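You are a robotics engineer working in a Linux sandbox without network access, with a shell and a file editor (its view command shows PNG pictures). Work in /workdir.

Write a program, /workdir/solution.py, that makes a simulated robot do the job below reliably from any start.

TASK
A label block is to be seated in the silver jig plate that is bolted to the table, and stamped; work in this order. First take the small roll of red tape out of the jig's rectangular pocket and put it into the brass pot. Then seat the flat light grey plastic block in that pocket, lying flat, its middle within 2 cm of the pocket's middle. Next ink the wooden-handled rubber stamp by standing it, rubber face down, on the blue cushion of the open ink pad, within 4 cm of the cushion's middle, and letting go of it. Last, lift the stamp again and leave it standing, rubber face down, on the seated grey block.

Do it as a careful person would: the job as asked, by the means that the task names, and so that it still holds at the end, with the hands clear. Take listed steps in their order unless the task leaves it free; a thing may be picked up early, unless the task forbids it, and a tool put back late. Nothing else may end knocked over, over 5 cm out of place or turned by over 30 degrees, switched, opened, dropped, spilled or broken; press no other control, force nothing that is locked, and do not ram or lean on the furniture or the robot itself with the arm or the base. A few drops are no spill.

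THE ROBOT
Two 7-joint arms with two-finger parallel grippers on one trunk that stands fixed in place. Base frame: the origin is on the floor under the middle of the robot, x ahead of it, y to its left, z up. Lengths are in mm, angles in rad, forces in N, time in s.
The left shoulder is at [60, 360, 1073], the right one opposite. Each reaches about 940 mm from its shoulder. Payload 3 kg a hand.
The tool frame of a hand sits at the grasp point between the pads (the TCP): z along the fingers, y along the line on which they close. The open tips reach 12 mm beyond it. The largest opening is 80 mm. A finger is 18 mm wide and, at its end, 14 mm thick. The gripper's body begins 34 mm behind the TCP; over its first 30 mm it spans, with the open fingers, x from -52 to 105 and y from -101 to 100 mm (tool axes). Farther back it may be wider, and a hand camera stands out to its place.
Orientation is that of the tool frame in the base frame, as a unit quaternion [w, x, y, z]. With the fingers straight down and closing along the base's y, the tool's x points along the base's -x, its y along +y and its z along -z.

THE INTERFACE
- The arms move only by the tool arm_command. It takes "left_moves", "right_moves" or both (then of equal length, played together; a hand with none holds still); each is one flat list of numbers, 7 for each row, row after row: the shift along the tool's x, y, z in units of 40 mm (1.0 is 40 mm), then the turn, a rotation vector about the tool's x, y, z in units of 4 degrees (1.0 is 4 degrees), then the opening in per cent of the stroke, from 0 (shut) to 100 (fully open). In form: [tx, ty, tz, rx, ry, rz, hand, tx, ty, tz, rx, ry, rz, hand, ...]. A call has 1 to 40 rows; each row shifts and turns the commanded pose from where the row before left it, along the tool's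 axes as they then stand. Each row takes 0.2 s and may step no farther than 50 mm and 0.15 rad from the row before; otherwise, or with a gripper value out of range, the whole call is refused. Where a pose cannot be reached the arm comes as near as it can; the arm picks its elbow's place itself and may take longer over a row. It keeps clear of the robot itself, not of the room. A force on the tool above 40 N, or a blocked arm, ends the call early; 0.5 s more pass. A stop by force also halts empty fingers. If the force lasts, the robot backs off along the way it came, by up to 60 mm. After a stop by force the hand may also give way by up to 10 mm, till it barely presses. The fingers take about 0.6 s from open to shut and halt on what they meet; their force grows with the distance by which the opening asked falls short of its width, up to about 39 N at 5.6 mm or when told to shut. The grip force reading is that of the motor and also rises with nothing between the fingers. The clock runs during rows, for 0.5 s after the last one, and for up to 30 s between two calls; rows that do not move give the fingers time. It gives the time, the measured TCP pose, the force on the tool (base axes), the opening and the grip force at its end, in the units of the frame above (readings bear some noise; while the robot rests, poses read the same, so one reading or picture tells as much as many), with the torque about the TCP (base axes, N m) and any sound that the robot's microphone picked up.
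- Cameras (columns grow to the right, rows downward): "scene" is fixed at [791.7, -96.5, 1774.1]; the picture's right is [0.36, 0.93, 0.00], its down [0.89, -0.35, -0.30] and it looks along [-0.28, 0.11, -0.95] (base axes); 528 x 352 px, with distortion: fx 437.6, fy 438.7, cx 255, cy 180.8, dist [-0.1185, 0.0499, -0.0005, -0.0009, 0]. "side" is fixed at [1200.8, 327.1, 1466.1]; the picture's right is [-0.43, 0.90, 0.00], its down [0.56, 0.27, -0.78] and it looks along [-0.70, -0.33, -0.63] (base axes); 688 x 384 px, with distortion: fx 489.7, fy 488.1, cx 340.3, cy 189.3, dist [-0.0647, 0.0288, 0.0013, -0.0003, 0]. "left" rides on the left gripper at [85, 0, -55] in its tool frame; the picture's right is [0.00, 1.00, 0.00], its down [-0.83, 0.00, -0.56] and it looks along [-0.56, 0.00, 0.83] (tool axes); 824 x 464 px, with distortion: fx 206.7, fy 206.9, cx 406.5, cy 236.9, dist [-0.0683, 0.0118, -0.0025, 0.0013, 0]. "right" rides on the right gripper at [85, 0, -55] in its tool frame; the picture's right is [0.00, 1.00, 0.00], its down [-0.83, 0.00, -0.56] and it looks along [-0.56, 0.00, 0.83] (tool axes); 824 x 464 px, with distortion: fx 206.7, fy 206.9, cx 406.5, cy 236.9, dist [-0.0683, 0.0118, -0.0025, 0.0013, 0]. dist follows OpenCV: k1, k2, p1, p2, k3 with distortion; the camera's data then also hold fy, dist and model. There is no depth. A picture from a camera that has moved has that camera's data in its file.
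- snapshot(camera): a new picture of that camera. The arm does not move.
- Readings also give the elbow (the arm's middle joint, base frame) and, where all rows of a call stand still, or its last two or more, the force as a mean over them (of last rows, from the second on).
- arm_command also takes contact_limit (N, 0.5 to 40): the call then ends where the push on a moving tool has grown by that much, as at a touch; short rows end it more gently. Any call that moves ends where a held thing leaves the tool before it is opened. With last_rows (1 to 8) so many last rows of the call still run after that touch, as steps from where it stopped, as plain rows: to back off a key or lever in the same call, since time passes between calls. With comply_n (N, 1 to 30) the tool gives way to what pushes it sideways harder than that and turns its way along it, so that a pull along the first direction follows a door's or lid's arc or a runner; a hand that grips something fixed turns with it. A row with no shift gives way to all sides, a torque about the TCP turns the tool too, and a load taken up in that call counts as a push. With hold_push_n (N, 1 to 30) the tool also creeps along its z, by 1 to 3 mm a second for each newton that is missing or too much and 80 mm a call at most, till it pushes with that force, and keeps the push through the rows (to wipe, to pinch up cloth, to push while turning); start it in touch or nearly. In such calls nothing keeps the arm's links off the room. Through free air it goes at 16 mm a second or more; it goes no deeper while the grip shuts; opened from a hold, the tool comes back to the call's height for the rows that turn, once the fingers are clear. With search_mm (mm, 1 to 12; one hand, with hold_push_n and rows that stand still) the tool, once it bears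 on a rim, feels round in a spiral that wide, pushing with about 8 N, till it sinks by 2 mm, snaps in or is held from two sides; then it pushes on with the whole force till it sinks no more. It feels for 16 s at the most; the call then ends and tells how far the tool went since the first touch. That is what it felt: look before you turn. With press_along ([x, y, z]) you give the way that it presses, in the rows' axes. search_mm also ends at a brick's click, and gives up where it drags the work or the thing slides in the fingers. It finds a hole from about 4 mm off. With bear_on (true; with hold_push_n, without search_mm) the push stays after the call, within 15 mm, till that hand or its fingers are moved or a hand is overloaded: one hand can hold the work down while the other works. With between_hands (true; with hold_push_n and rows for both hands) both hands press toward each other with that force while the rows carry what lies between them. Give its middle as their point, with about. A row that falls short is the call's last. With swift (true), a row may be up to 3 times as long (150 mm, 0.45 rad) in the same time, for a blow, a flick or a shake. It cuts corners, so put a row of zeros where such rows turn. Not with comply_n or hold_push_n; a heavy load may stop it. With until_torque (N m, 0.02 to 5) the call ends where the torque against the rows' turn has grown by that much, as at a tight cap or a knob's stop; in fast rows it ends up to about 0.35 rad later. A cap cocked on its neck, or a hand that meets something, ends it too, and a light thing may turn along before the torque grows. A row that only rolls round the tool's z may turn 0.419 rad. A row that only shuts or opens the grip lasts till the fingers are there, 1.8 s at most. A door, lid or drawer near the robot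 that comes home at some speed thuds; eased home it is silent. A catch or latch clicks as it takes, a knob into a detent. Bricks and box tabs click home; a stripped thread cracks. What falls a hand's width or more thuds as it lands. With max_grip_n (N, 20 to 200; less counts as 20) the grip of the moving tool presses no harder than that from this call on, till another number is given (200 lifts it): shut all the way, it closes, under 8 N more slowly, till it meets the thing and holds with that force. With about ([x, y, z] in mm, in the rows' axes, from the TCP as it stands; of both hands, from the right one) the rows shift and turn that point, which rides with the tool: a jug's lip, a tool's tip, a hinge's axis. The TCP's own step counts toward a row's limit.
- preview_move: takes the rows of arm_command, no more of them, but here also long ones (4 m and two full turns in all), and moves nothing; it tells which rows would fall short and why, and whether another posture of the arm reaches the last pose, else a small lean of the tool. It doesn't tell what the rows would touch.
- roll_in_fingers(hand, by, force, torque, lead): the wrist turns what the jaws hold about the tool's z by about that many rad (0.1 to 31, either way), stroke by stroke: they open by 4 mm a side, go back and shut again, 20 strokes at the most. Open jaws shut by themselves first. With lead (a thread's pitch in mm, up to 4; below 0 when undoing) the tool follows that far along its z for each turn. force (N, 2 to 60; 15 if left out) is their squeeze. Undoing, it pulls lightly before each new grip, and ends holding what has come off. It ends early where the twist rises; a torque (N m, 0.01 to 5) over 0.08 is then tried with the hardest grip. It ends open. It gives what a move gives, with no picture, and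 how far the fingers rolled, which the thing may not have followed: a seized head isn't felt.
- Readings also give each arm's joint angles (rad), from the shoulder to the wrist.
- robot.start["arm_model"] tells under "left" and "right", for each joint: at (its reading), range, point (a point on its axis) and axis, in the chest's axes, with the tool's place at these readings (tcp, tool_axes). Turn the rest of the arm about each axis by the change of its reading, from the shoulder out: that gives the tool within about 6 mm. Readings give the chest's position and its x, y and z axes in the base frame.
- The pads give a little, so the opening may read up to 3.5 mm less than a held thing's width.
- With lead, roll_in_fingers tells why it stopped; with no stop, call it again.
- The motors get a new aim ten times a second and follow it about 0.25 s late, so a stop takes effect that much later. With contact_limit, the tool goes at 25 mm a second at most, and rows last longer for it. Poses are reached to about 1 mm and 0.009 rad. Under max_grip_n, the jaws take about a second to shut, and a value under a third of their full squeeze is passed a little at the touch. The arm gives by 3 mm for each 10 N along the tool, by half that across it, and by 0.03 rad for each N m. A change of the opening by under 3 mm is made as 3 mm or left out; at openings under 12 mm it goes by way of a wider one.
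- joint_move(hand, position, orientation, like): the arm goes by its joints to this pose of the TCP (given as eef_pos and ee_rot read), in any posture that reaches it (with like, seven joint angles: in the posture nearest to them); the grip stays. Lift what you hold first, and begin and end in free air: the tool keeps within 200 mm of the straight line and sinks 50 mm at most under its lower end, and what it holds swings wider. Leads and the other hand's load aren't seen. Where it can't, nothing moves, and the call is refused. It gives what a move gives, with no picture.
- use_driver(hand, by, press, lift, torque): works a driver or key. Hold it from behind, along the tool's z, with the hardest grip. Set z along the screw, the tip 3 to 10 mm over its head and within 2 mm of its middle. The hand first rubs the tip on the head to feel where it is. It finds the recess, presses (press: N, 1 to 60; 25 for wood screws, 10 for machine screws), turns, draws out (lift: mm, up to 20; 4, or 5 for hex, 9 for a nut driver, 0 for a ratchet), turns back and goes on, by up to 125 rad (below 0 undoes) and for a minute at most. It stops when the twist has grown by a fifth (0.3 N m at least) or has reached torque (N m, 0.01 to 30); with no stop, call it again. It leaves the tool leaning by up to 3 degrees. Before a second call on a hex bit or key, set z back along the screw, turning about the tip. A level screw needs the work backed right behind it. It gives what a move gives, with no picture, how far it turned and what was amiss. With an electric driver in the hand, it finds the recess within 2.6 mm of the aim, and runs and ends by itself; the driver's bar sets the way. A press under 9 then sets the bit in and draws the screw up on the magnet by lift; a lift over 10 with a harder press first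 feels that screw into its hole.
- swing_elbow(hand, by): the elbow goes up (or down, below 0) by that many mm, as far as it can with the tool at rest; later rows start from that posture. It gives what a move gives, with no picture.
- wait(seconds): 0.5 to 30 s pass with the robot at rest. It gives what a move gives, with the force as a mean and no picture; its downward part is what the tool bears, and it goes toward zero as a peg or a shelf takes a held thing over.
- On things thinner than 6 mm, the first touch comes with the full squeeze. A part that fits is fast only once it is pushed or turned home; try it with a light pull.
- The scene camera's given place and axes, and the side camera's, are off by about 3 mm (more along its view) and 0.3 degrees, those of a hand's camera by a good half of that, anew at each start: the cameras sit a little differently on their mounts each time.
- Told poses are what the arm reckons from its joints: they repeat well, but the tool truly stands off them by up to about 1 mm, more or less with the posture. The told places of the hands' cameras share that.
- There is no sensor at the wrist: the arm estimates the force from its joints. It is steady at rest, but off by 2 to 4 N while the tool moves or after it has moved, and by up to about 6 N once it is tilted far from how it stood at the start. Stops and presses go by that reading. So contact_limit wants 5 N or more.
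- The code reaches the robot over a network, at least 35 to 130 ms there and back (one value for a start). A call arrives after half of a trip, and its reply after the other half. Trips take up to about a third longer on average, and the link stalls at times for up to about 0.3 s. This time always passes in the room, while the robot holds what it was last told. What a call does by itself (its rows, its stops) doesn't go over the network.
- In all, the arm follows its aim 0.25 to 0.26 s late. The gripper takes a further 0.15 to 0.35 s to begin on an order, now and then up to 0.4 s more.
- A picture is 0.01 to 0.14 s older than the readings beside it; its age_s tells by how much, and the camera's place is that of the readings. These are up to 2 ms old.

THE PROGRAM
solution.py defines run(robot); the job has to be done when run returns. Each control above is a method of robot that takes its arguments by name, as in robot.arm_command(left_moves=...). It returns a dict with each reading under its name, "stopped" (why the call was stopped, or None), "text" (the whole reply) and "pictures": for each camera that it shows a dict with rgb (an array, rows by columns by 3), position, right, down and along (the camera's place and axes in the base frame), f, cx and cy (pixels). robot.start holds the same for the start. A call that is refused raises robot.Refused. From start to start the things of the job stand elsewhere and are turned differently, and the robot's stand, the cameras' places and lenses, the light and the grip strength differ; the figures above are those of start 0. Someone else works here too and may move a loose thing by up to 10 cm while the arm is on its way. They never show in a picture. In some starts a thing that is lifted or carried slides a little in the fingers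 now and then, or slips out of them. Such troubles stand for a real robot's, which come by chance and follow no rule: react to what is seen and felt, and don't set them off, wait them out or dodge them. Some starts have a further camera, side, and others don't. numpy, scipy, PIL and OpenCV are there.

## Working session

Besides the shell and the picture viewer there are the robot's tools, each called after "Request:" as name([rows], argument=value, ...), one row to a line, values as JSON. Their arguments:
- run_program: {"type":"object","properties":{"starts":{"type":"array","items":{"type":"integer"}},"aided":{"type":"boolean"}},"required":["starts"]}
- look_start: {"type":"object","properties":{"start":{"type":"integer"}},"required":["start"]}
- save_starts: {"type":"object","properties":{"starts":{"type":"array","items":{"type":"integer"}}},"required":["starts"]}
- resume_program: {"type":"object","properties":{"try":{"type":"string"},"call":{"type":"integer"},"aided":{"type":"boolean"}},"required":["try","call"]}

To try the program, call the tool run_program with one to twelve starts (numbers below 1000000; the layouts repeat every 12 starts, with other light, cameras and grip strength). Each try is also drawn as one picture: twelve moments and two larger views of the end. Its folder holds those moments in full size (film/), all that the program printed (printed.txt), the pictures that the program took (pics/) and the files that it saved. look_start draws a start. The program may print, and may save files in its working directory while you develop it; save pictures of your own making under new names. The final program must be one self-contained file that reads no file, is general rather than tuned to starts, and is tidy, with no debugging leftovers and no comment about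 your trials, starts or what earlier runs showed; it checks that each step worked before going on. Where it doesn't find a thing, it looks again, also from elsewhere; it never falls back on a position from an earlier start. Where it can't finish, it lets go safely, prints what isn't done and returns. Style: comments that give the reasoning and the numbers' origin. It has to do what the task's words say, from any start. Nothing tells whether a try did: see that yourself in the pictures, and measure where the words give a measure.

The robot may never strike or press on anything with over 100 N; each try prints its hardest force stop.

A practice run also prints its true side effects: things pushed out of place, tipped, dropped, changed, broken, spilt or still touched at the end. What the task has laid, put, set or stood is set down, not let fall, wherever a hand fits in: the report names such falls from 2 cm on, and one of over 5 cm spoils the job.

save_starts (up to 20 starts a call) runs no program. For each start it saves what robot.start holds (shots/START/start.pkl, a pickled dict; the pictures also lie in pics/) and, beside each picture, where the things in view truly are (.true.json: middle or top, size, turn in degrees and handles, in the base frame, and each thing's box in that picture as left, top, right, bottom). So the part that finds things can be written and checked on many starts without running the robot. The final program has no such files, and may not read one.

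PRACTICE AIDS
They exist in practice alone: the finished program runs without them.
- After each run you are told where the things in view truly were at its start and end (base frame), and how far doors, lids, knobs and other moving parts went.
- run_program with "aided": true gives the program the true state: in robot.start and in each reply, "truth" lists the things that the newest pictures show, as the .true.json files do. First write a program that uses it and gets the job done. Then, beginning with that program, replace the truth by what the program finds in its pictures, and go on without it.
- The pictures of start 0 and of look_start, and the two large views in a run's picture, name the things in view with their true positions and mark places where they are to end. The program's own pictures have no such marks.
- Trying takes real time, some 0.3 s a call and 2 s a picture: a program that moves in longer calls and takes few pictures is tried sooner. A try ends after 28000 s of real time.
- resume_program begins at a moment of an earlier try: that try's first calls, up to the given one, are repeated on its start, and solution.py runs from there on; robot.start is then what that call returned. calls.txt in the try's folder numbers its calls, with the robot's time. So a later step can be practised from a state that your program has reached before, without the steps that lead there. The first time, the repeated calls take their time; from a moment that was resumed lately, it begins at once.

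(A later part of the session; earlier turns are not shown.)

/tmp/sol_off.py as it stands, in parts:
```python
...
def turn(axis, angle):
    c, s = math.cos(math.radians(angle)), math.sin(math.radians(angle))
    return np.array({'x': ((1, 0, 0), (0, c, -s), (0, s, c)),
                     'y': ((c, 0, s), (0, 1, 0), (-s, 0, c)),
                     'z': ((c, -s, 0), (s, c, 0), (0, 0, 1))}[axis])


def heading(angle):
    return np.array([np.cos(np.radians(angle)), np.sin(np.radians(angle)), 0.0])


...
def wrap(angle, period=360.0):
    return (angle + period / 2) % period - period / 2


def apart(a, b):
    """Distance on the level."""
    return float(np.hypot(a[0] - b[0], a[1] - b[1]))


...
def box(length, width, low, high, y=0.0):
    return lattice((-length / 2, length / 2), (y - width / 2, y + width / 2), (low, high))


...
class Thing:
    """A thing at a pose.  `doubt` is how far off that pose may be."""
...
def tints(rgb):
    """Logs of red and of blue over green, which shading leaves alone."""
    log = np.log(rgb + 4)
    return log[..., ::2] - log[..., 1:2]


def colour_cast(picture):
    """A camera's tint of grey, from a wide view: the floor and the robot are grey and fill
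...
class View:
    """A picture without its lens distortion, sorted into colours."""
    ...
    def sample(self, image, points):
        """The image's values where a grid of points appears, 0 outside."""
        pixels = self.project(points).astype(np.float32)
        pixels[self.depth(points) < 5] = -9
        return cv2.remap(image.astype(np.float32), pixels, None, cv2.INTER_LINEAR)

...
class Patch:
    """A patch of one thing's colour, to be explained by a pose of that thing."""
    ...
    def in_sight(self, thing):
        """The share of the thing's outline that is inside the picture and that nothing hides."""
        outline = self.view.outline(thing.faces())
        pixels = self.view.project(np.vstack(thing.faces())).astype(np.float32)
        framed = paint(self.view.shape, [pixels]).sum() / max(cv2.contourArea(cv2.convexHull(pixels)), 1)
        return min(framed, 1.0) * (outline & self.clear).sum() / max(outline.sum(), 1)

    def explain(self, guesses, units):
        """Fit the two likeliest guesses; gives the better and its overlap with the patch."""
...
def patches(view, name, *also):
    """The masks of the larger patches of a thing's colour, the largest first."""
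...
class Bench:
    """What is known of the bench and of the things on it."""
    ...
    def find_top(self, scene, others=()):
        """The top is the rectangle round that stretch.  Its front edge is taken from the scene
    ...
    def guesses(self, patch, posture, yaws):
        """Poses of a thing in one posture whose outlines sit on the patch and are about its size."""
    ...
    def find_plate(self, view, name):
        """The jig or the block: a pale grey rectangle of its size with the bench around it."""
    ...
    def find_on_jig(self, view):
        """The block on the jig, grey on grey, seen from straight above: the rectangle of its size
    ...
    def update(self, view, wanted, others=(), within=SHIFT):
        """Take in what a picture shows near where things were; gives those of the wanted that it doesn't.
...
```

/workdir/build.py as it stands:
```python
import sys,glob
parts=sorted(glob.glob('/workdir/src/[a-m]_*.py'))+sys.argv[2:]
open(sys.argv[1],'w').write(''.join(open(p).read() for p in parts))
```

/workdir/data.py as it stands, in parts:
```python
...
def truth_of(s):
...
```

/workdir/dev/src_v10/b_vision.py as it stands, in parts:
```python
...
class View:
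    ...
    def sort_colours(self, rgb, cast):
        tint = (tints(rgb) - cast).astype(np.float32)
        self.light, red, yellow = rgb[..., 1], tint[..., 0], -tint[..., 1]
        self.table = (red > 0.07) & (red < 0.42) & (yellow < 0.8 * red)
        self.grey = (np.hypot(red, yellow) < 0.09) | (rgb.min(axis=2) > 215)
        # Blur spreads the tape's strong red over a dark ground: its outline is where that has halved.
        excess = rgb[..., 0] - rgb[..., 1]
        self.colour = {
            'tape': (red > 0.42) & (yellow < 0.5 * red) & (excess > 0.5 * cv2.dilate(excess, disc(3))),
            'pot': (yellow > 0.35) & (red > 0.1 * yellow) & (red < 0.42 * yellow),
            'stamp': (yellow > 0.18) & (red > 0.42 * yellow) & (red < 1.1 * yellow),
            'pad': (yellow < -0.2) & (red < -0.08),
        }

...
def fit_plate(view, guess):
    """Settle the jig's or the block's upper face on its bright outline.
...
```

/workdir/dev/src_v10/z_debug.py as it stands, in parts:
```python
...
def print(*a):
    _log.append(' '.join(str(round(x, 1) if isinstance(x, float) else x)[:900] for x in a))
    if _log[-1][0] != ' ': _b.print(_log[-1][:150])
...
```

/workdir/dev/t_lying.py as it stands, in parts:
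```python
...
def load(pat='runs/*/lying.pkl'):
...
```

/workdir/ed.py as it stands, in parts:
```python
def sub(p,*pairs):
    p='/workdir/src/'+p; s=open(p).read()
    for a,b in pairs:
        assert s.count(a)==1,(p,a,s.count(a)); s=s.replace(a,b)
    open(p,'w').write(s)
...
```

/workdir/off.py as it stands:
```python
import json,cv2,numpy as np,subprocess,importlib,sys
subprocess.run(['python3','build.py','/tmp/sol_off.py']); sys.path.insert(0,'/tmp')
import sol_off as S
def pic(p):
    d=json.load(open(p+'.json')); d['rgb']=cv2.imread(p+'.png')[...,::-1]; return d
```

View /tmp/m.png

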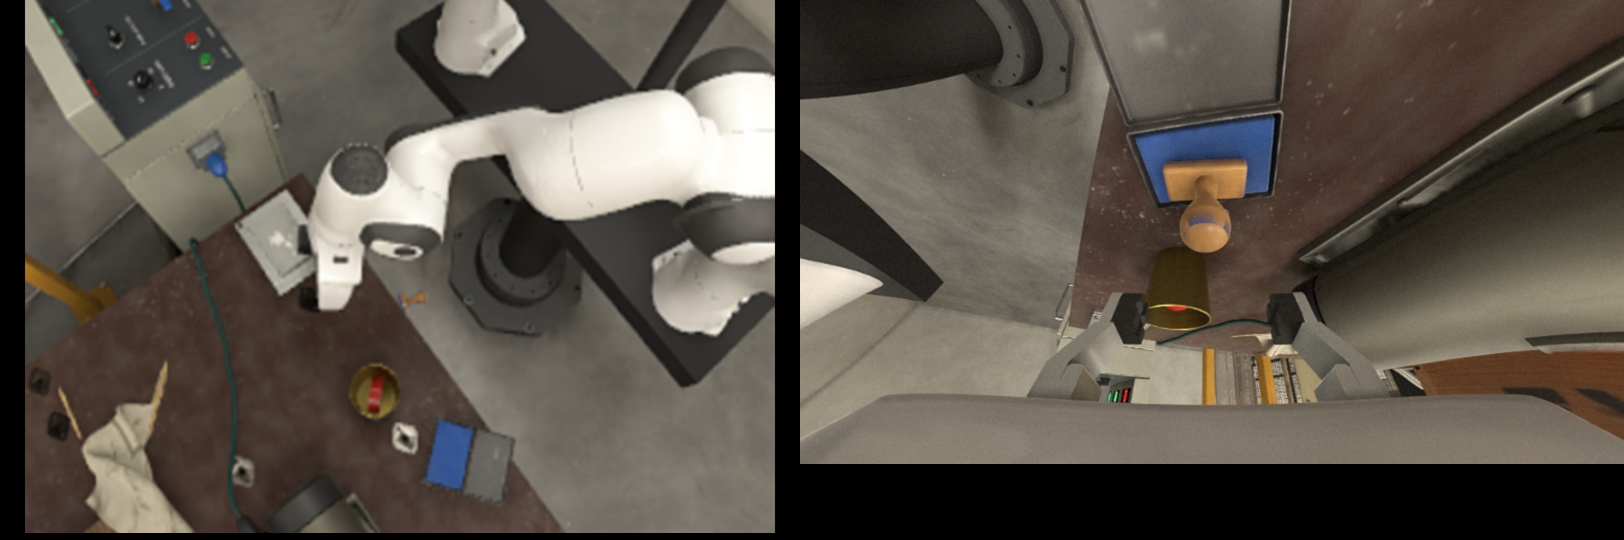

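```bash
cd /workdir; ls runs/052_start97278/pics | grep png | tr '\n' ' '; echo; ls runs/052_start99704/pics | grep png | tr '\n' ' '; echo; cat t_plan.py; cat mc.sh
```

```text
000_left.png 000_right.png 000_scene.png 000_side.png 001_scene.png 003_right.png 008_left.png 012_scene.png 013_right.png 014_left.png 015_scene.png 019_left.png 029_left.png 035_left.png 039_left.png 049_left.png 055_left.png 062_right.png 064_right.png 065_scene.png 068_right.png 072_right.png 078_right.png 084_right.png 110_right.png 119_right.png 123_right.png 133_right.png 142_right.png 145_right.png 155_right.png 164_right.png 167_right.png 180_scene.png 183_right.png 192_right.png 195_right.png 205_right.png 213_right.png 217_right.png 226_right.png 235_right.png 238_right.png 251_scene.png 254_right.png 263_right.png 266_right.png 275_right.png 284_right.png 287_right.png 296_right.png 307_left.png 316_left.png 322_left.png 325_left.png 335_left.png 340_left.png 346_scene.png 
000_left.png 000_right.png 000_scene.png 000_side.png 001_scene.png 003_right.png 008_left.png 012_scene.png 013_right.png 014_left.png 015_scene.png 022_right.png 032_right.png 038_right.png 045_right.png 055_right.png 061_right.png 065_right.png 069_right.png 073_right.png 079_right.png 083_right.png 087_right.png 093_right.png 098_right.png 127_right.png 136_right.png 145_right.png 148_right.png 149_scene.png 152_right.png 166_scene.png 169_left.png 173_left.png 175_left.png 178_left.png 187_left.png 193_left.png 196_left.png 206_left.png 212_left.png 219_scene.png 
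# dry run of the planner: kinematics only, beliefs are the truth.  t_plan.py layout[:seed] ...
import sys,time; sys.path.insert(0,'/workdir')
from off import *; import data
from scipy.spatial.transform import Rotation as R
np.set_printoptions(precision=0,suppress=True,linewidth=200)
HOOK=None; LOG=[]; VERB='-v' in sys.argv
def say(*a):
    LOG.append(' '.join(str(x) for x in a))
class Fake:
    class Refused(Exception): pass
    def __init__(s,st): s.start=dict(st); s.r=dict(st); s.ch={k:S.Chain(st,k) for k in('left','right')}; s.hops=0; s.rows=0; s.low=99
    def put(s,side,q):
        P,_,T=s.ch[side].frames(q); x,y,z,w=R.from_matrix(T).as_quat()
        s.r={**s.r,side+'_joint angles':q,side+'_eef_pos':P[7],side+'_ee_rot':[w,x,y,z],'stopped':None}
        if s.job.bench.fixtures: s.low=min(s.low,s.ch[side].clearance(q,s.ob))
    def joint_move(s,hand,position,orientation,like):
        s.hops+=1; s.put(hand,np.array(like)); return s.r
    def preview_move(s,**k): return {'text':'ok'}
    def arm_command(s,**k):
        side='left' if 'left_moves' in k else 'right'; ch=s.ch[side]; q=np.array(s.r[side+'_joint angles'])
        P,_,T=ch.frames(q); p=P[7]; s.r={**s.r,'stopped':None}
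        if s.job.bench.fixtures: s.ob=s.job.bench.obstacles(but=['tape','stamp'],with_top=True)
        for row in np.reshape(k[side+'_moves'],(-1,7)):
            assert np.linalg.norm(row[:3])*40<=50 and np.radians(np.linalg.norm(row[3:6])*4)<=0.15,row
            s.rows+=1; p=p+T@row[:3]*40; T=T@R.from_rotvec(row[3:6]*4,degrees=True).as_matrix()
            q2=ch.solve(q,S.pose_of(p,T))
            if q2 is None or (q2<ch.low).any() or (q2>ch.high).any(): say('   FELL SHORT',side,p,None if q2 is None else np.degrees(q2)); break
            q=q2; s.put(side,q)
        s.r={**s.r,side+'_finger_gap':row[6]*0.8 if row[6]>0 else s.width}
        return s.r
def dry(layout,seed):
    CL=[]; LOG.clear(); st=data.start(layout); f=Fake(st); f.width=12
    job=S.Job(f); f.job=job; b=job.bench
    views=[S.View(st['pictures'][k],S.colour_cast(st['pictures'][k])) for k in('scene','right','left')]
    b.find_top(views[0],views[1:]); T=data.truth_of(layout)
    b.inward=T['jig'][3]+90; b.edge=b.edge+S.heading(b.inward)*(b.from_edge(T['jig'][:3])-110)
    for n,k,z in(('pad','cushion',780),('jig','jig',780),('block','block',780),('pot','pot',780),('tape','tape',799.5),('stamp','stamp',780)):
        b.things[n]=S.Thing(n,(*T[k][:2],z),S.turn('z',T[k][3]),5)
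    job.scene=lambda:None; job.charted=True
    for job.busy in job.arms: job.retire()
    ref=f'dev/begin/{layout}'
    import os
    if os.path.exists(ref+'_scene.png'):
        views=[S.View(pic(ref+'_'+k)) for k in('scene','right','left')]; e,i=b.edge,b.inward; b.find_top(views[0],views[1:]); b.edge,b.inward=e,i
    b.chart_fixtures(views,[a.shoulder for a in job.arms])
    if seed>=300:
        U=data.truth_of(seed-300); Rz=S.turn('z',T['jig'][3]-U['jig'][3])
        for n,k in(('pad','cushion'),('block','block'),('pot','pot'),('tape','tape'),('stamp','stamp')):
            at=Rz@(np.array(U[k][:3])-U['jig'][:3])+T['jig'][:3]; at[2]=b.things[n].at[2]
            b.things[n]=S.Thing(n,at,Rz@S.turn('z',U[k][3]),5)
        say('mixed',{n:t.at[:2] for n,t in b.things.items()})
    elif seed>=100:
        rng=np.random.default_rng(seed*12+layout); T=b.things
        if seed<200:
            n='tape'; ends=(T['jig'].at,T['pot'].at); job.still_to_do=lambda:['tape']*(not b.tape_in_pot())
        else:
            n='stamp'; job.inked=bool(rng.integers(2)); ends=(T['pad'].at,T['jig'].at if job.inked else T['stamp'].at); job.seated=True
            T['tape']=S.Thing('tape',T['pot'].at+35*S.UP,S.turn('x',90),5); T['block']=job.pocket(T['block'])
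        ob=b.obstacles(but=[n])
        for _ in range(500):
            at=ends[0]+rng.uniform(0,1)*(ends[1]-ends[0])+rng.uniform(0,70)*S.heading(rng.uniform(0,360))
            ax=S.turn('z',rng.uniform(0,360))@([np.eye(3),S.turn('x',90)][seed%2] if n=='tape' else [np.eye(3),S.turn('x',91),S.turn('x',91),S.turn('y',109)][seed%4])
            at[2]=780-min((np.vstack(S.SHAPES[n])@ax.T)[:,2].min(),0)
            new=S.Thing(n,at,ax,5); pts=S.GRID[S.footprint(new.parts())]+780*S.UP
            if ob.clearance(pts)>0 and S.on_map(b.inside,at)>35: T[n]=new; say('put',n,at,'upright' if new.upright else 'lying',ob.clearance(pts)); break
    elif seed:
        rng=np.random.default_rng(seed*12+layout); n=['tape','block','stamp','pot','pad'][seed%5]; th=b.things[n]
        ob=b.obstacles(but=[n])
        for _ in range(300):
            at=th.at+rng.uniform(50,100)*S.heading(rng.uniform(0,360)); at[2]=789.5 if n=='tape' else 780
            new=S.Thing(n,at,S.turn('z',rng.uniform(-25,25))@th.axes,5); pts=S.GRID[S.footprint(new.parts())]+780*S.UP
            if ob.clearance(pts)>5 and S.on_map(b.inside,at)>35: b.things[n]=new; say('moved',n,th.at,at); break
    b.update=lambda *a,**k:[]; b.find_on_jig=lambda v:b.things["block"]; b.fit_edge=lambda *a:True; b.block_in_place=lambda v:True
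    for a in job.arms: a.view=lambda:None; a.calibrate=lambda:None; a.check_hold=lambda v:None
    def feel(arm,pose,force=6.):
        who=sys._getframe(1).f_code.co_name; touch=who in('set_down','probe','draw_out') or (who=='lay' and arm.held)
        arm.move(S.shifted(pose,(11.5 if who=='set_down' else 5.5)*S.UP*bool(touch)),step=20.)
        if who in('pick','set_down','probe'): CL.append(round(S.Obstacles(b.fixtures,0).clearance(S.placed(S.HAND,arm.pose))))
        return bool(touch)
    S.Arm.feel=feel
    def wrapm(name):
        g=getattr(job,name)
        def h(*a):
            if name=='pick': f.width=S.grip_width(a[2]); say(' pick',a[2].name,a[0].side,a[1])
            if name=='scoop': f.width=12; say(' scoop',a[0].side,a[1],b.things['block'].at)
            if name=='lay': say(' lay',a[1][1],np.degrees(a[0].joints))
            r=g(*a)
            if name=='lay': say('   end',np.degrees(a[0].joints))
            if name=='draw_out': say(' pick','draw',r.side,r.pose,b.things[a[0]].at)
            if name=='press': say(' press',r[0].side,r[0].pose,'->',r[1][:4])
            if name=='set_down': say('  down',a[2],a[0].pose)
            return r
        setattr(job,name,h)
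    for n in('pick','set_down','scoop','lay','press','draw_out'):
        if hasattr(job,n): wrapm(n)
    if HOOK: HOOK(job,f)
    S.print=say; J=S.Job; S.Job=lambda r:job; t0=time.process_time()
    try: S.run(f)
    finally: S.Job=J
    bad=[l for l in LOG if 'setback' in l or 'SHORT' in l]
    picks=''.join(l.split()[1][0]+l.split()[2][0].upper()+' ' for l in LOG if l.startswith(' pick'))
    print(f"{layout}:{seed} {LOG[-1][:40]} {picks} press {sum(l.startswith(' press') for l in LOG)} hops {f.hops} rows {f.rows} link {f.low:.0f} fix {min(CL+[999])} cpu {time.process_time()-t0:.0f} trouble {len(bad)}",LOG[0] if seed else '',*[l[:110] for l in dict.fromkeys(bad)][:2],flush=True)
    if VERB: print('\n'.join(list(dict.fromkeys(LOG))[:40]))
for a in sys.argv[1:]*(__name__=='__main__'):
    if a[0]!='-': l,_,s=a.partition(':'); dry(int(l),int(s or 0))
#!/bin/bash
# mc.sh "seedsA" "seedsB"
A=""; for s in $1; do for l in 0 1 2 3 4 5 6 7 8 9 10 11; do A="$A $l:$s"; done; done
B=""; for s in $2; do for l in 0 1 2 3 4 5 6 7 8 9 10 11; do B="$B $l:$s"; done; done
export OMP_NUM_THREADS=1 OPENBLAS_NUM_THREADS=1
python3 t_plan.py $A > /tmp/pa.txt 2>&1 & sleep 3; python3 t_plan.py $B > /tmp/pb.txt 2>&1; wait
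grep -c . /tmp/pa.txt /tmp/pb.txt; grep -h -v "trouble 0" /tmp/pa.txt /tmp/pb.txt | cut -c1-260
```

```bash
cd /workdir; python3 - <<'E'
from PIL import Image, ImageDraw
fs=['97278/pics/'+f for f in ['119_right','142_right','164_right','192_right','213_right','235_right','263_right','284_right','296_right']]+['99704/pics/'+f for f in ['145_right','148_right','149_scene']]
m=Image.new('RGB',(400*4,330*3))
for i,f in enumerate(fs):
    im=Image.open(f'runs/052_start{f}.png').convert('RGB')
    im=im.resize((400,267)) if 'scene' in f else im.crop((212,0,612,330)) if '97278' in f else im.crop((212,80,612,410))
    ImageDraw.Draw(im).text((5,5),f,fill=(255,255,0)); m.paste(im,(i%4*400,i//4*330))
m.save('/tmp/m.png')
E
```

```text
(no output)
```

View /tmp/m.png

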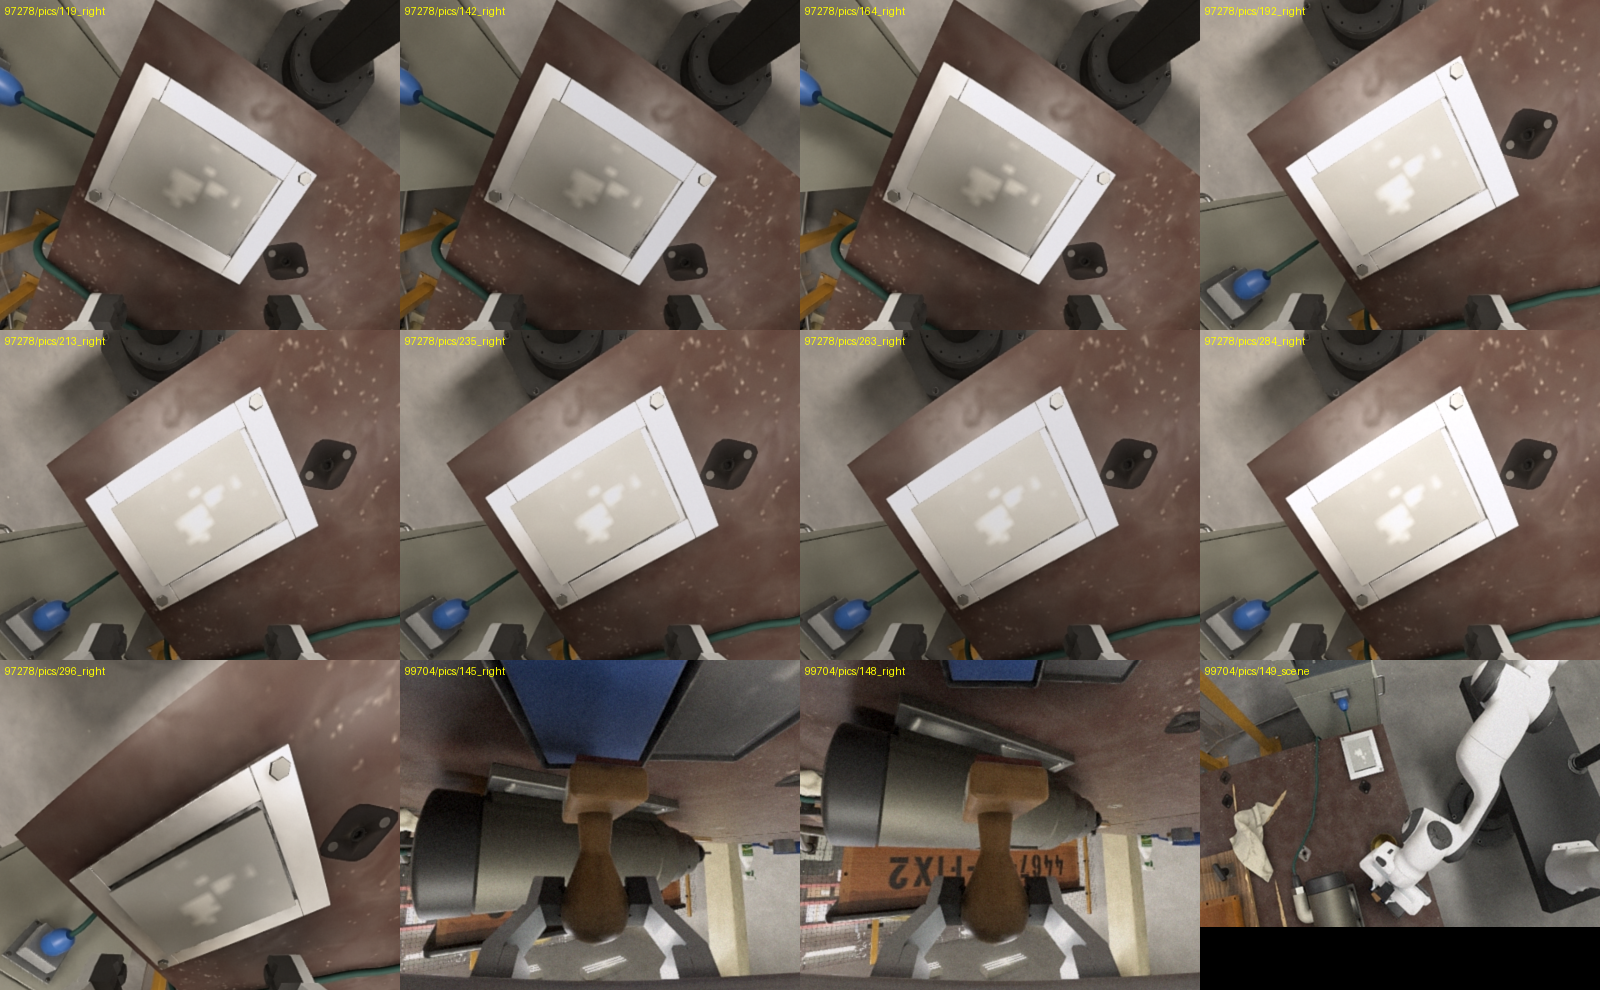

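```bash
cd /workdir; cat > /tmp/t.py <<'E'
import sys,glob; sys.path.insert(0,'/workdir')
from off import *; import data
np.set_printoptions(precision=1,suppress=True)
d='runs/052_start97278/pics/'; cast={k:S.colour_cast(pic(d+'000_'+k)) for k in('left','right','scene')}
b=S.Bench(); b.find_top(S.View(pic(d+'012_scene'),cast['scene']))
b.update(S.View(pic(d+'012_scene'),cast['scene']),S.NAMES); print('scene jig',b.things['jig'].at,b.things['jig'].yaw)
for f in ['062_right','064_right']:
    v=S.View(pic(d+f),cast['right']); j=b.find_plate(v,'jig'); print(f,j and (j.at,j.yaw), v.at)
v=S.View(pic(d+'065_scene'),cast['scene']); j=b.find_plate(v,'jig'); print('065',j and (j.at,j.yaw))
tiles=[]
for f in ['119_right','142_right','164_right','192_right','213_right','235_right','263_right','284_right']:
    v=S.View(pic(d+f),cast['right']); j=b.find_plate(v,'jig'); th=b.find_on_jig(v); print(f,'jig',j and (j.at,round(j.yaw,1)),'block',th.at,round(th.yaw,1),v.at)
    sp=np.arange(-100,100,0.5); g=np.stack(np.meshgrid(sp+610,sp-200,[800.],indexing='ij'),-1)[:,:,0]
    im=cv2.cvtColor(v.sample(v.light,g).astype(np.uint8),cv2.COLOR_GRAY2BGR)
    for p in S.box(120,80,0,0)@th.axes.T+th.at: cv2.circle(im,(int((p[1]+300)*2),int((p[0]-510)*2)),3,(0,0,255),1)
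    tiles.append(im)
cv2.imwrite('/tmp/m.png',np.vstack([np.hstack(tiles[:4]),np.hstack(tiles[4:])]))
d='runs/052_start99704/pics/'; cast={k:S.colour_cast(pic(d+'000_'+k)) for k in('left','right','scene')}
b=S.Bench(); b.find_top(S.View(pic(d+'012_scene'),cast['scene'])); b.update(S.View(pic(d+'012_scene'),cast['scene']),S.NAMES); print(b.things['pad'].at,b.things['pad'].yaw)
for f in ['145_right','148_right']:
    view=S.View(pic(d+f),cast['right'])
    for m in S.patches(view,'pad'):
        p=S.Patch(view,'pad',m); g=b.guesses(p,np.eye(3),range(0,180,20))
        if g:
            th,ov=p.explain(g,(6.,6.,10.)); print(f,m.sum(),th.at,th.yaw,round(ov,2),round(p.in_sight(th),2))
        else: print(f,m.sum(),'no guess')
E
OMP_NUM_THREADS=1 python3 /tmp/t.py
```

```text
scene jig [ 604.3 -204.8  780. ] 89.96937633004546
062_right (array([ 947.7, -295. ,  780. ]), 149.35578011378587) [ 603.4 -204.8  970.4]
064_right (array([1068.7, -248.7,  780. ]), 59.992975636801056) [ 603.5 -204.5 1040.3]
065 (array([ 604.6, -204.5,  780. ]), 90.24457439415924)
119_right jig (array([ 609.1, -199. ,  780. ]), 90.1) block [ 608.3 -205.8  795. ] 90.0 [ 602.9 -205.2  981.1]
142_right jig None block [ 608.3 -203.9  795. ] -91.5 [ 603.9 -207.1  980.5]
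164_right jig (array([ 609.3, -199.2,  780. ]), 89.9) block [ 609.3 -206.8  795. ] 90.0 [ 604.  -205.3  980.5]
192_right jig (array([ 610.3, -199.7,  780. ]), 90.1) block [ 608.3 -206.8  795. ] 90.0 [ 603.5 -205.2  981. ]
213_right jig (array([ 610.6, -199.6,  780. ]), 90.0) block [ 608.3 -205.8  795. ] 90.0 [ 603.4 -205.6  981.1]
235_right jig (array([ 610.2, -199.7,  780. ]), 89.8) block [ 608.3 -206.8  795. ] 90.0 [ 603.6 -205.7  981.1]
263_right jig (array([ 610.2, -199.9,  780. ]), 90.0) block [ 609.3 -207.8  795. ] 90.0 [ 602.5 -205.4  981.5]
284_right jig (array([ 610.1, -199.7,  780. ]), 89.7) block [ 608.3 -206.8  795. ] 90.0 [ 604.  -205.7  981.1]
[702.4 219.8 780. ] 30.490570726038825
145_right 37638 [695.8 218.8 780. ] 32.36105738819447 0.88 0.93
145_right 1103 no guess
148_right 12960 [703.7 220.6 780. ] 32.2568048475748 0.88 0.35
148_right 1850 no guess
```

View /tmp/m.png

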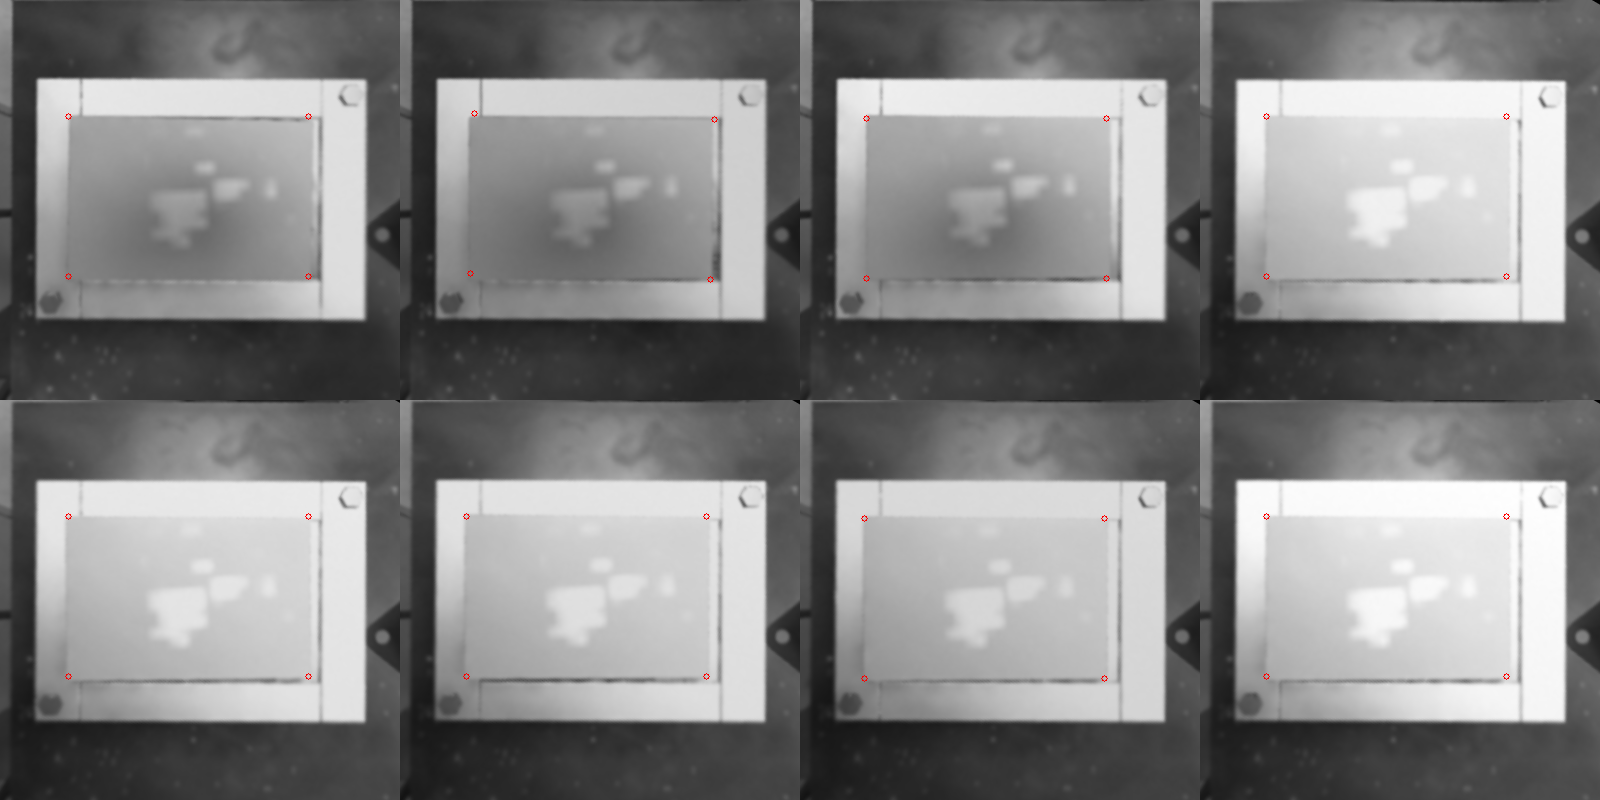

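```bash
cd /workdir; cat > /tmp/t.py <<'E'
import sys,glob; sys.path.insert(0,'/workdir')
from off import *; import data
np.set_printoptions(precision=1,suppress=True)
d='runs/052_start97278/pics/'; cast={k:S.colour_cast(pic(d+'000_'+k)) for k in('left','right','scene')}; print(cast)
tiles=[]
for f in ['062_right','142_right']:
    p=pic(d+f); v=S.View(p,cast['right'])
    m=np.zeros(v.shape+(3,),np.uint8); m[v.table]=(0,0,160); m[v.grey]=(200,200,200)
    tiles.append(np.hstack([p['rgb'][...,::-1],m[30:-30,30:-30]])[:340])
d='runs/052_start99704/pics/'; cast={k:S.colour_cast(pic(d+'000_'+k)) for k in('left','right','scene')}
b=S.Bench(); b.find_top(S.View(pic(d+'012_scene'),cast['scene'])); b.update(S.View(pic(d+'012_scene'),cast['scene']),S.NAMES)
p=pic(d+'145_right'); v=S.View(p,cast['right']); m=np.zeros(v.shape+(3,),np.uint8); m[v.colour['pad']]=(255,0,0); m[v.colour['stamp']]=(0,128,255)
tiles.append(np.hstack([p['rgb'][...,::-1],m[30:-30,30:-30]])[:340])
print(b.update(v,['pad']),b.things['pad'].at)
for f in ['127_right','136_right']:
    v=S.View(pic(d+f),cast['right']); print(f,b.update(v,['pad']),b.things['pad'].at,b.things['pad'].yaw)
cv2.imwrite('/tmp/m.png',np.vstack(tiles))
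E
OMP_NUM_THREADS=1 python3 /tmp/t.py
```

```text
{'left': array([ 0.1, -0.1]), 'right': array([ 0.1, -0.1]), 'scene': array([ 0. , -0.1])}
[] [695.8 218.8 780. ]
127_right ['pad'] [695.8 218.8 780. ] 32.36105738819447
136_right ['pad'] [695.8 218.8 780. ] 32.36105738819447
```

View /tmp/m.png

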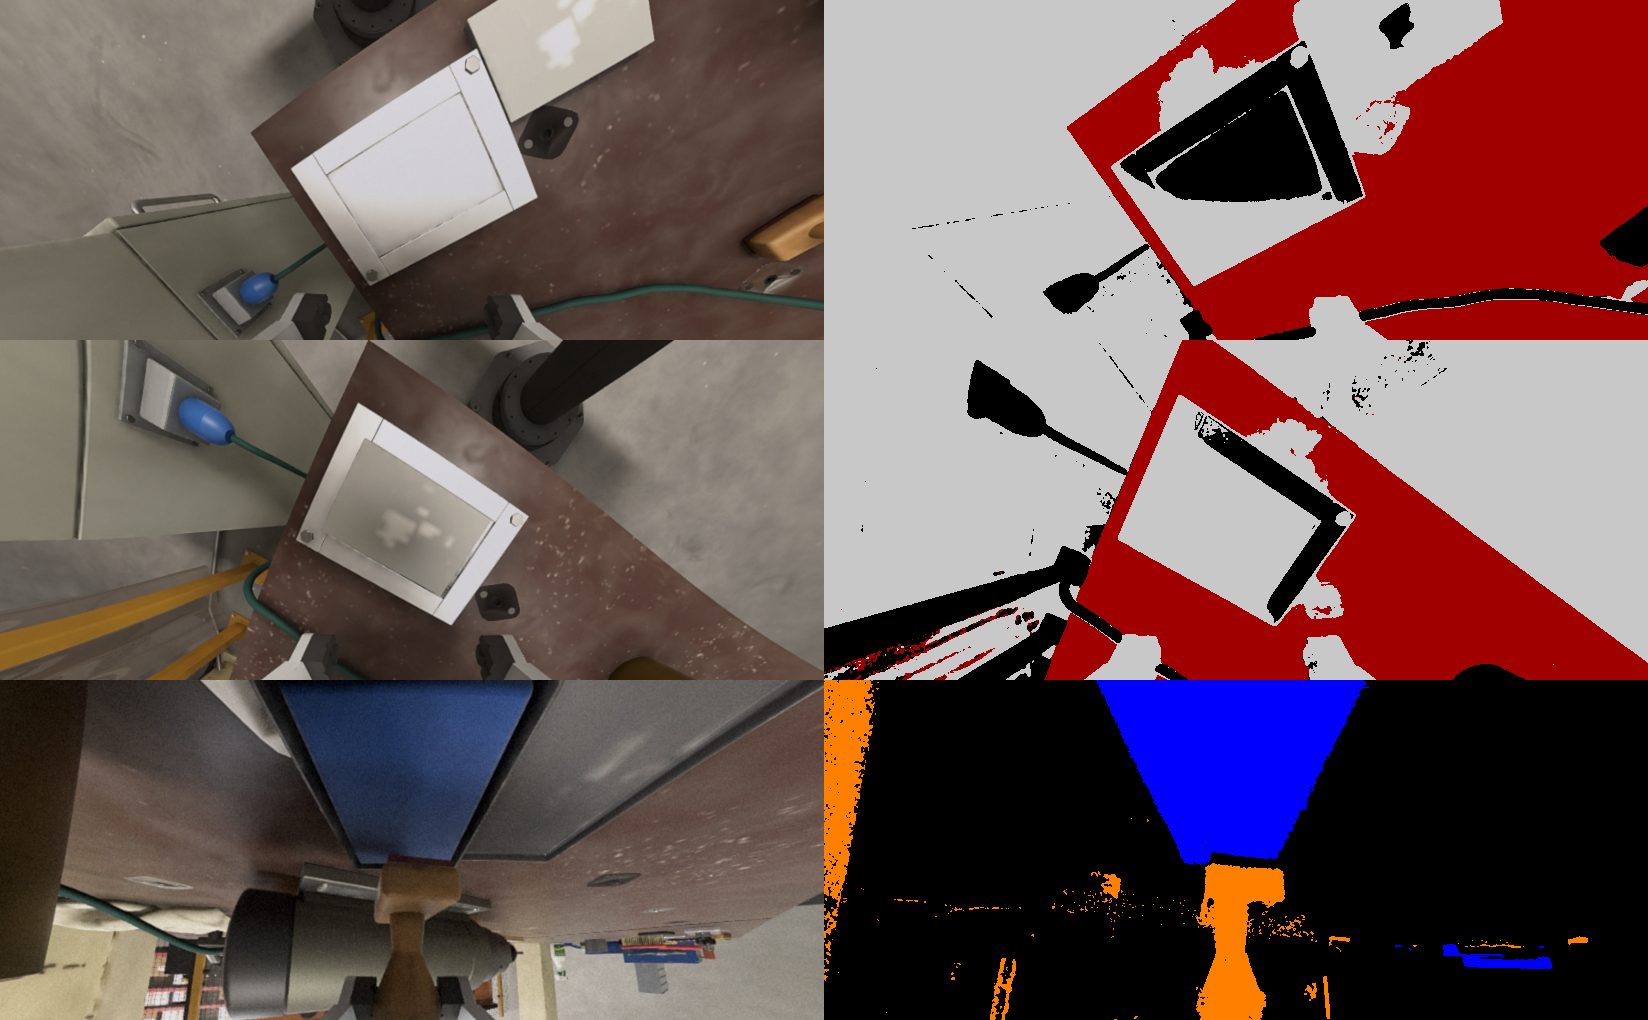

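```bash
cd /workdir; cat > /tmp/t.py <<'E'
import sys,glob; sys.path.insert(0,'/workdir')
from off import *; import data
np.set_printoptions(precision=2,suppress=True)
d='runs/052_start97278/pics/'; cast={k:S.colour_cast(pic(d+'000_'+k)) for k in('left','right','scene')}; print(cast)
p=pic(d+'062_right')['rgb'].astype(np.float32)
for x,y in((420,150),(400,110),(500,150),(360,230),(320,200),(560,45),(600,60),(100,60),(200,100)): c=p[y-3:y+4,x-3:x+4].mean((0,1)); print((x,y),c,S.tints(c)-cast['right'])
d='runs/052_start99704/pics/'; cast={k:S.colour_cast(pic(d+'000_'+k)) for k in('left','right','scene')}
b=S.Bench(); b.find_top(S.View(pic(d+'012_scene'),cast['scene'])); b.update(S.View(pic(d+'012_scene'),cast['scene']),S.NAMES)
rng=np.random.default_rng(0); known=b.things['pad']
for i in range(8):
    P=pic(d+'145_right'); P['position']=P['position']+rng.normal(0,2,3); view=S.View(P,cast['right'])
    m=next(S.patches(view,'pad')); p=S.Patch(view,'pad',m); g=b.guesses(p,np.eye(3),range(0,180,20))
    if g:
        th,ov=p.explain(g,(6.,6.,10.)); print(view.at,th.at,round(th.yaw),round(ov,2),round(p.in_sight(th),2),end=' | ')
    else: print('no guess',end=' | ')
    th,ov=p.explain([known],(6.,6.,10.)); print(th.at,round(th.yaw),round(ov,2),round(p.in_sight(th),2))
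E
OMP_NUM_THREADS=1 python3 /tmp/t.py; cat dev/t_jig2.py | head -30; head -40 dev/t_start.py
```

```text
{'left': array([ 0.06, -0.12]), 'right': array([ 0.06, -0.08]), 'scene': array([ 0.03, -0.06])}
(420, 150) [209.29 207.78 212.18] [-0.05  0.1 ]
(400, 110) [211.94 210.61 215.18] [-0.05  0.1 ]
(500, 150) [207.98 206.71 211.14] [-0.05  0.1 ]
(360, 230) [160.35 153.22 146.  ] [-0.01  0.04]
(320, 200) [196.98 190.14 183.  ] [-0.02  0.05]
(560, 45) [214.43 212.8  217.22] [-0.05  0.1 ]
(600, 60) [193.55 186.53 175.2 ] [-0.02  0.02]
(100, 60) [147.18 138.33 128.47] [0.   0.01]
(200, 100) [127.12 119.41 110.31] [0.   0.01]
[626.05 176.54 859.88] [696.08 219.86 780.  ] 31 0.86 0.92 | [697.13 217.54 780.  ] 31 0.86 0.92
[626.01 175.73 859.32] [695.67 217.86 780.  ] 33 0.86 0.91 | [696.43 219.61 780.  ] 31 0.87 0.97
[628.41 178.69 857.19] [686.18 213.4  780.  ] 32 0.87 0.42 | [698.03 219.91 780.  ] 30 0.9 0.93
[623.27 175.55 858.68] [692.22 214.83 780.  ] 27 0.87 0.83 | [693.45 218.2  780.  ] 31 0.87 0.94
[621.15 176.36 856.11] [677.98 209.78 780.  ] 30 0.89 0.39 | [689.53 217.88 780.  ] 30 0.91 0.92
[624.34 175.71 857.97] [680.1  209.35 780.  ] 29 0.86 0.35 | [694.25 216.66 780.  ] 31 0.89 0.92
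[626.62 178.89 858.34] [696.74 220.52 780.  ] 28 0.88 0.94 | [697.35 221.33 780.  ] 32 0.88 0.97
[628.53 175.47 859.3 ] [699.07 219.28 780.  ] 30 0.87 0.97 | [698.83 217.98 780.  ] 33 0.87 0.93
import sys,pickle,time,glob,re; sys.path.insert(0,'/workdir')
from off import *
np.set_printoptions(precision=1,suppress=True)
cases=[]
for f in glob.glob('runs/*/jig.pkl'):
    for p,pose,gap,jat,jyaw,t in pickle.load(open(f,'rb')):
        if S.apart(p["position"],jat)<30 and S.apart(t["centre"],jat)<100: cases.append((f[5:-8],p,jat,jyaw,t))
for r in glob.glob('runs/040_*')+['runs/021_start5','runs/025_start33']:
    ns=[int(m) for m in re.findall(r'> press \[(\d+)\] t=\d+ \[[^\]]* 790',open(r+'/log.txt').read())][:3]
    try: P=pickle.load(open(r+'/pics.pkl','rb'))
    except: continue
    fs=[f[:-4] for f in sorted(glob.glob(r+'/pics/*.png')) if '/000_' not in f]
    for (n,cam,pos,T),f in zip(P,fs):
        if n in ns and T['jig'] and T['block']: cases.append((r[5:],pic(f),np.array(T['jig']['top'])-[0,0,10],T['jig']['yaw'],T['block']))
print(len(cases))
def go(gain,find):
    bad=[]
    for name,p,jat,jyaw,t in cases:
        q=dict(p); v=S.View(q,np.zeros(2)); 
        if gain:
            m=v.outline(S.Thing('jig',jat,S.turn('z',jyaw)).parts()); g=gain*255/np.median(v.light[m])
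            q['rgb']=np.clip(p['rgb']*max(g,1.),0,255); v=S.View(q,np.zeros(2))
        b=S.Bench(); b.things['jig']=S.Thing('jig',jat,S.turn('z',jyaw)); th=find(b,v); c=np.array(t['centre'])
        e=S.apart(th.at,c); y=S.wrap(th.yaw-t['yaw'],180)
        if e>7 or abs(y)>4: bad.append(f"{name} true{((c-jat)@S.turn('z',jyaw))[:2]} {S.wrap(t['yaw']-jyaw,180):.0f} err {e:.0f} {y:.0f}")
    print('gain',gain,len(bad),*bad[:6],sep=' | ')
if __name__=='__main__':
    for g in(0,1.05,1.15): go(g,S.Bench.find_on_jig)
# what the program makes of the first pictures of many starts
import sys,glob,os,time,pickle; sys.path.insert(0,'/workdir'); sys.path.insert(0,'/workdir/dev')
from off import *; import data
cv2.setNumThreads(1)
TN={'tape':'tape','pot':'pot','stamp':'stamp','pad':'cushion','block':'block','jig':'jig'}
class Fake:
    def __init__(s,st): s.start=st
    def snapshot(s,camera): return s.start
def ratio(p,c):
    rgb=cv2.GaussianBlur(p['rgb'].astype(np.float32),(0,0),.6); f=S.tints(rgb[(rgb[...,1]>60)&(rgb.max(2)<250)])
    H,e,_=np.histogram2d(*f.T,bins=200,range=[(-.5,.5)]*2); H=cv2.GaussianBlur(H,(0,0),5.); g=(e[1:]+e[:-1])/2
    far=np.hypot(g[:,None]-c[0],g[None]-c[1])>.1
    return (H*far).max()/H.max(), np.median(rgb[...,1][np.linalg.norm(S.tints(rgb)-c,axis=-1)<.04])
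part,parts=int(sys.argv[1]),int(sys.argv[2])
for s in [int(a) for a in sys.argv[3:]] or data.starts()[part::parts]:
    st=data.start(s); T=data.truth_of(s); job=S.Job(Fake(st)); b=job.bench
    v=job.scene(); hv=[a.view() for a in job.arms]
    r=[ratio(st['pictures'][k],c) for k,c in zip(('scene','right','left'),[job.cast]+[a.cast for a in job.arms])]
    b.find_top(v,hv)
    out=dict(s=s,r=r,casts=[job.cast]+[a.cast for a in job.arms],n=S.wrap(b.inward-T['jig'][3]-90),e=b.from_edge(T['jig'][:3])-110,top=b.top.sum())
    for name,view in zip(('scene','right','left'),[v]+hv):
        b.things.clear(); b.update(view,S.NAMES,within=np.inf)
        out[name]={n:(S.apart(t.at,T[TN[n]]),S.wrap(t.yaw-T[TN[n]][3],360 if n=='pad' else 180),t.upright,t.doubt) for n,t in b.things.items()}
    pickle.dump(out,open(f'/tmp/ts/{s}.pkl','wb'))
```

```bash
cd /workdir; cat > dev/t_jig3.py <<'E'
# the close look at the empty jig, in all runs: detection with the old and the new grey, and a fit from a rough guess
import sys,glob,json; sys.path.insert(0,'/workdir')
from off import *; import data
cv2.setNumThreads(1); rng=np.random.default_rng(1); E=[]
for d in sorted(sum([glob.glob(f'runs/{r}_start*') for r in sys.argv[1:]],[])):
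    s=int(d.split('start')[1]); d+='/pics/'; T=data.truth_of(s%12); cast={k:S.colour_cast(pic(d+'000_'+k)) for k in('left','right','scene')}
    b=S.Bench(); sc=sorted(glob.glob(d+'*_scene.png')); b.find_top(S.View(pic(sc[1][:-4]),cast['scene'])); true=np.array(T['jig'][:3])
    for f in sorted(glob.glob(d+'*_left.png')+glob.glob(d+'*_right.png'))[4:]:
        at=json.load(open(f[:-4]+'.json'))['position']
        if S.apart(at,true)>14 or abs(at[2]-970)>4: continue
        p=pic(f[:-4]); c=cast[f[:-4].split('_')[-1]]; v=S.View(p,c); new=v.grey
        def err(j): return (round(S.apart(j.at,true),1),round(S.wrap(j.yaw-T['jig'][3],180),1)) if j else (999,0)
        r=[err(b.find_plate(v,'jig'))]
        for k in range(2): r.append(err(S.fit_plate(v,S.Thing('jig',(*(true+(8+5*k)*S.heading(rng.uniform(0,360)))[:2],780),S.turn('z',T['jig'][3]+rng.uniform(-2,2))))))
        E.append([x[0] for x in r])
        if max(E[-1])>3: print(s,f[-13:],r,flush=True)
        break
print(len(E),np.median(E,0),np.max(E,0))
E
python3 - <<'E'
from ed import sub
sub('b_vision.py',("""        self.grey = (np.hypot(red, yellow) < 0.09) | (rgb.min(axis=2) > 215)
""","""        # Metal mirrors the lamps, whose light can be bluer than that on the floor.
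        self.grey = (np.hypot(red, yellow) < np.where(yellow < 0, 0.16, 0.09)) | (rgb.min(axis=2) > 215)
"""))
E
(OMP_NUM_THREADS=1 python3 dev/t_jig3.py 030 045 046 > /tmp/a.txt 2>&1 & sleep 5; OMP_NUM_THREADS=1 python3 dev/t_jig3.py 049 051 052 > /tmp/b.txt 2>&1; wait); cat /tmp/a.txt /tmp/b.txt
```

```text
5009 058_right.png [(3.2, np.float64(0.1)), (3.2, np.float64(-0.1)), (3.2, np.float64(0.1))]
6214 175_right.png [(5.6, np.float64(0.2)), (5.5, np.float64(0.2)), (5.5, np.float64(0.2))]
6517 069_right.png [(4.2, np.float64(-0.1)), (1.7, np.float64(0.0)), (4.4, np.float64(-0.4))]
6820 070_right.png [(3.1, np.float64(0.1)), (3.1, np.float64(0.2)), (3.1, np.float64(0.3))]
36 [1.55 1.45 1.6 ] [5.6 5.5 5.5]
3008 062_right.png [(3.1, np.float64(0.0)), (2.8, np.float64(0.0)), (3.0, np.float64(0.0))]
5009 058_right.png [(3.1, np.float64(0.1)), (3.0, np.float64(0.0)), (2.9, np.float64(-0.0))]
6214 074_right.png [(6.3, np.float64(0.3)), (4.0, np.float64(0.2)), (6.3, np.float64(0.3))]
8013 065_right.png [(3.5, np.float64(0.4)), (3.9, np.float64(-0.2)), (3.6, np.float64(0.1))]
100917 065_right.png [(4.0, np.float64(0.3)), (4.0, np.float64(0.3)), (3.9, np.float64(0.3))]
102130 062_right.png [(3.3, np.float64(0.2)), (3.5, np.float64(-0.1)), (3.6, np.float64(-0.5))]
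91213 073_right.png [(3.0, np.float64(-0.0)), (3.0, np.float64(-0.1)), (3.1, np.float64(-0.1))]
32 [2.05 2.15 2.25] [6.3 4.  6.3]
```

```bash
cd /workdir; python3 - <<'E'
import glob,re,numpy as np
n=0
for f in sorted(glob.glob('runs/*/log.txt')):
    last={}; n+=1; ctx=''
    for l in open(f):
        if l.startswith('  > '): ctx=l.split('[')[0].strip()+' '+' '.join(l.split()[4:6])
        m=re.match(r'\s+true (\w+) \[([^\]]*)\]',l)
        if m:
            c=np.array(m[2].split(),float)
            if m[1] in last and np.linalg.norm((c-last[m[1]])[:2])>15 and (m[1] in('pot','pad') or ctx.startswith('> transfer') and abs(c[2]-last[m[1]][2])<12): print(f[5:-8],m[1],last[m[1]],c,ctx)
            last[m[1]]=c
print(n)
E
```

```text
021_start7 pot [778.  60. 820.] [766.  50. 820.] > set_down left
022_start17 pad [ 560. -189.  794.] [ 575. -176.  794.] > press [ 434.9
044_start3020 pad [696. 220. 794.] [699. 276. 794.] > draw_out stamp
157
```

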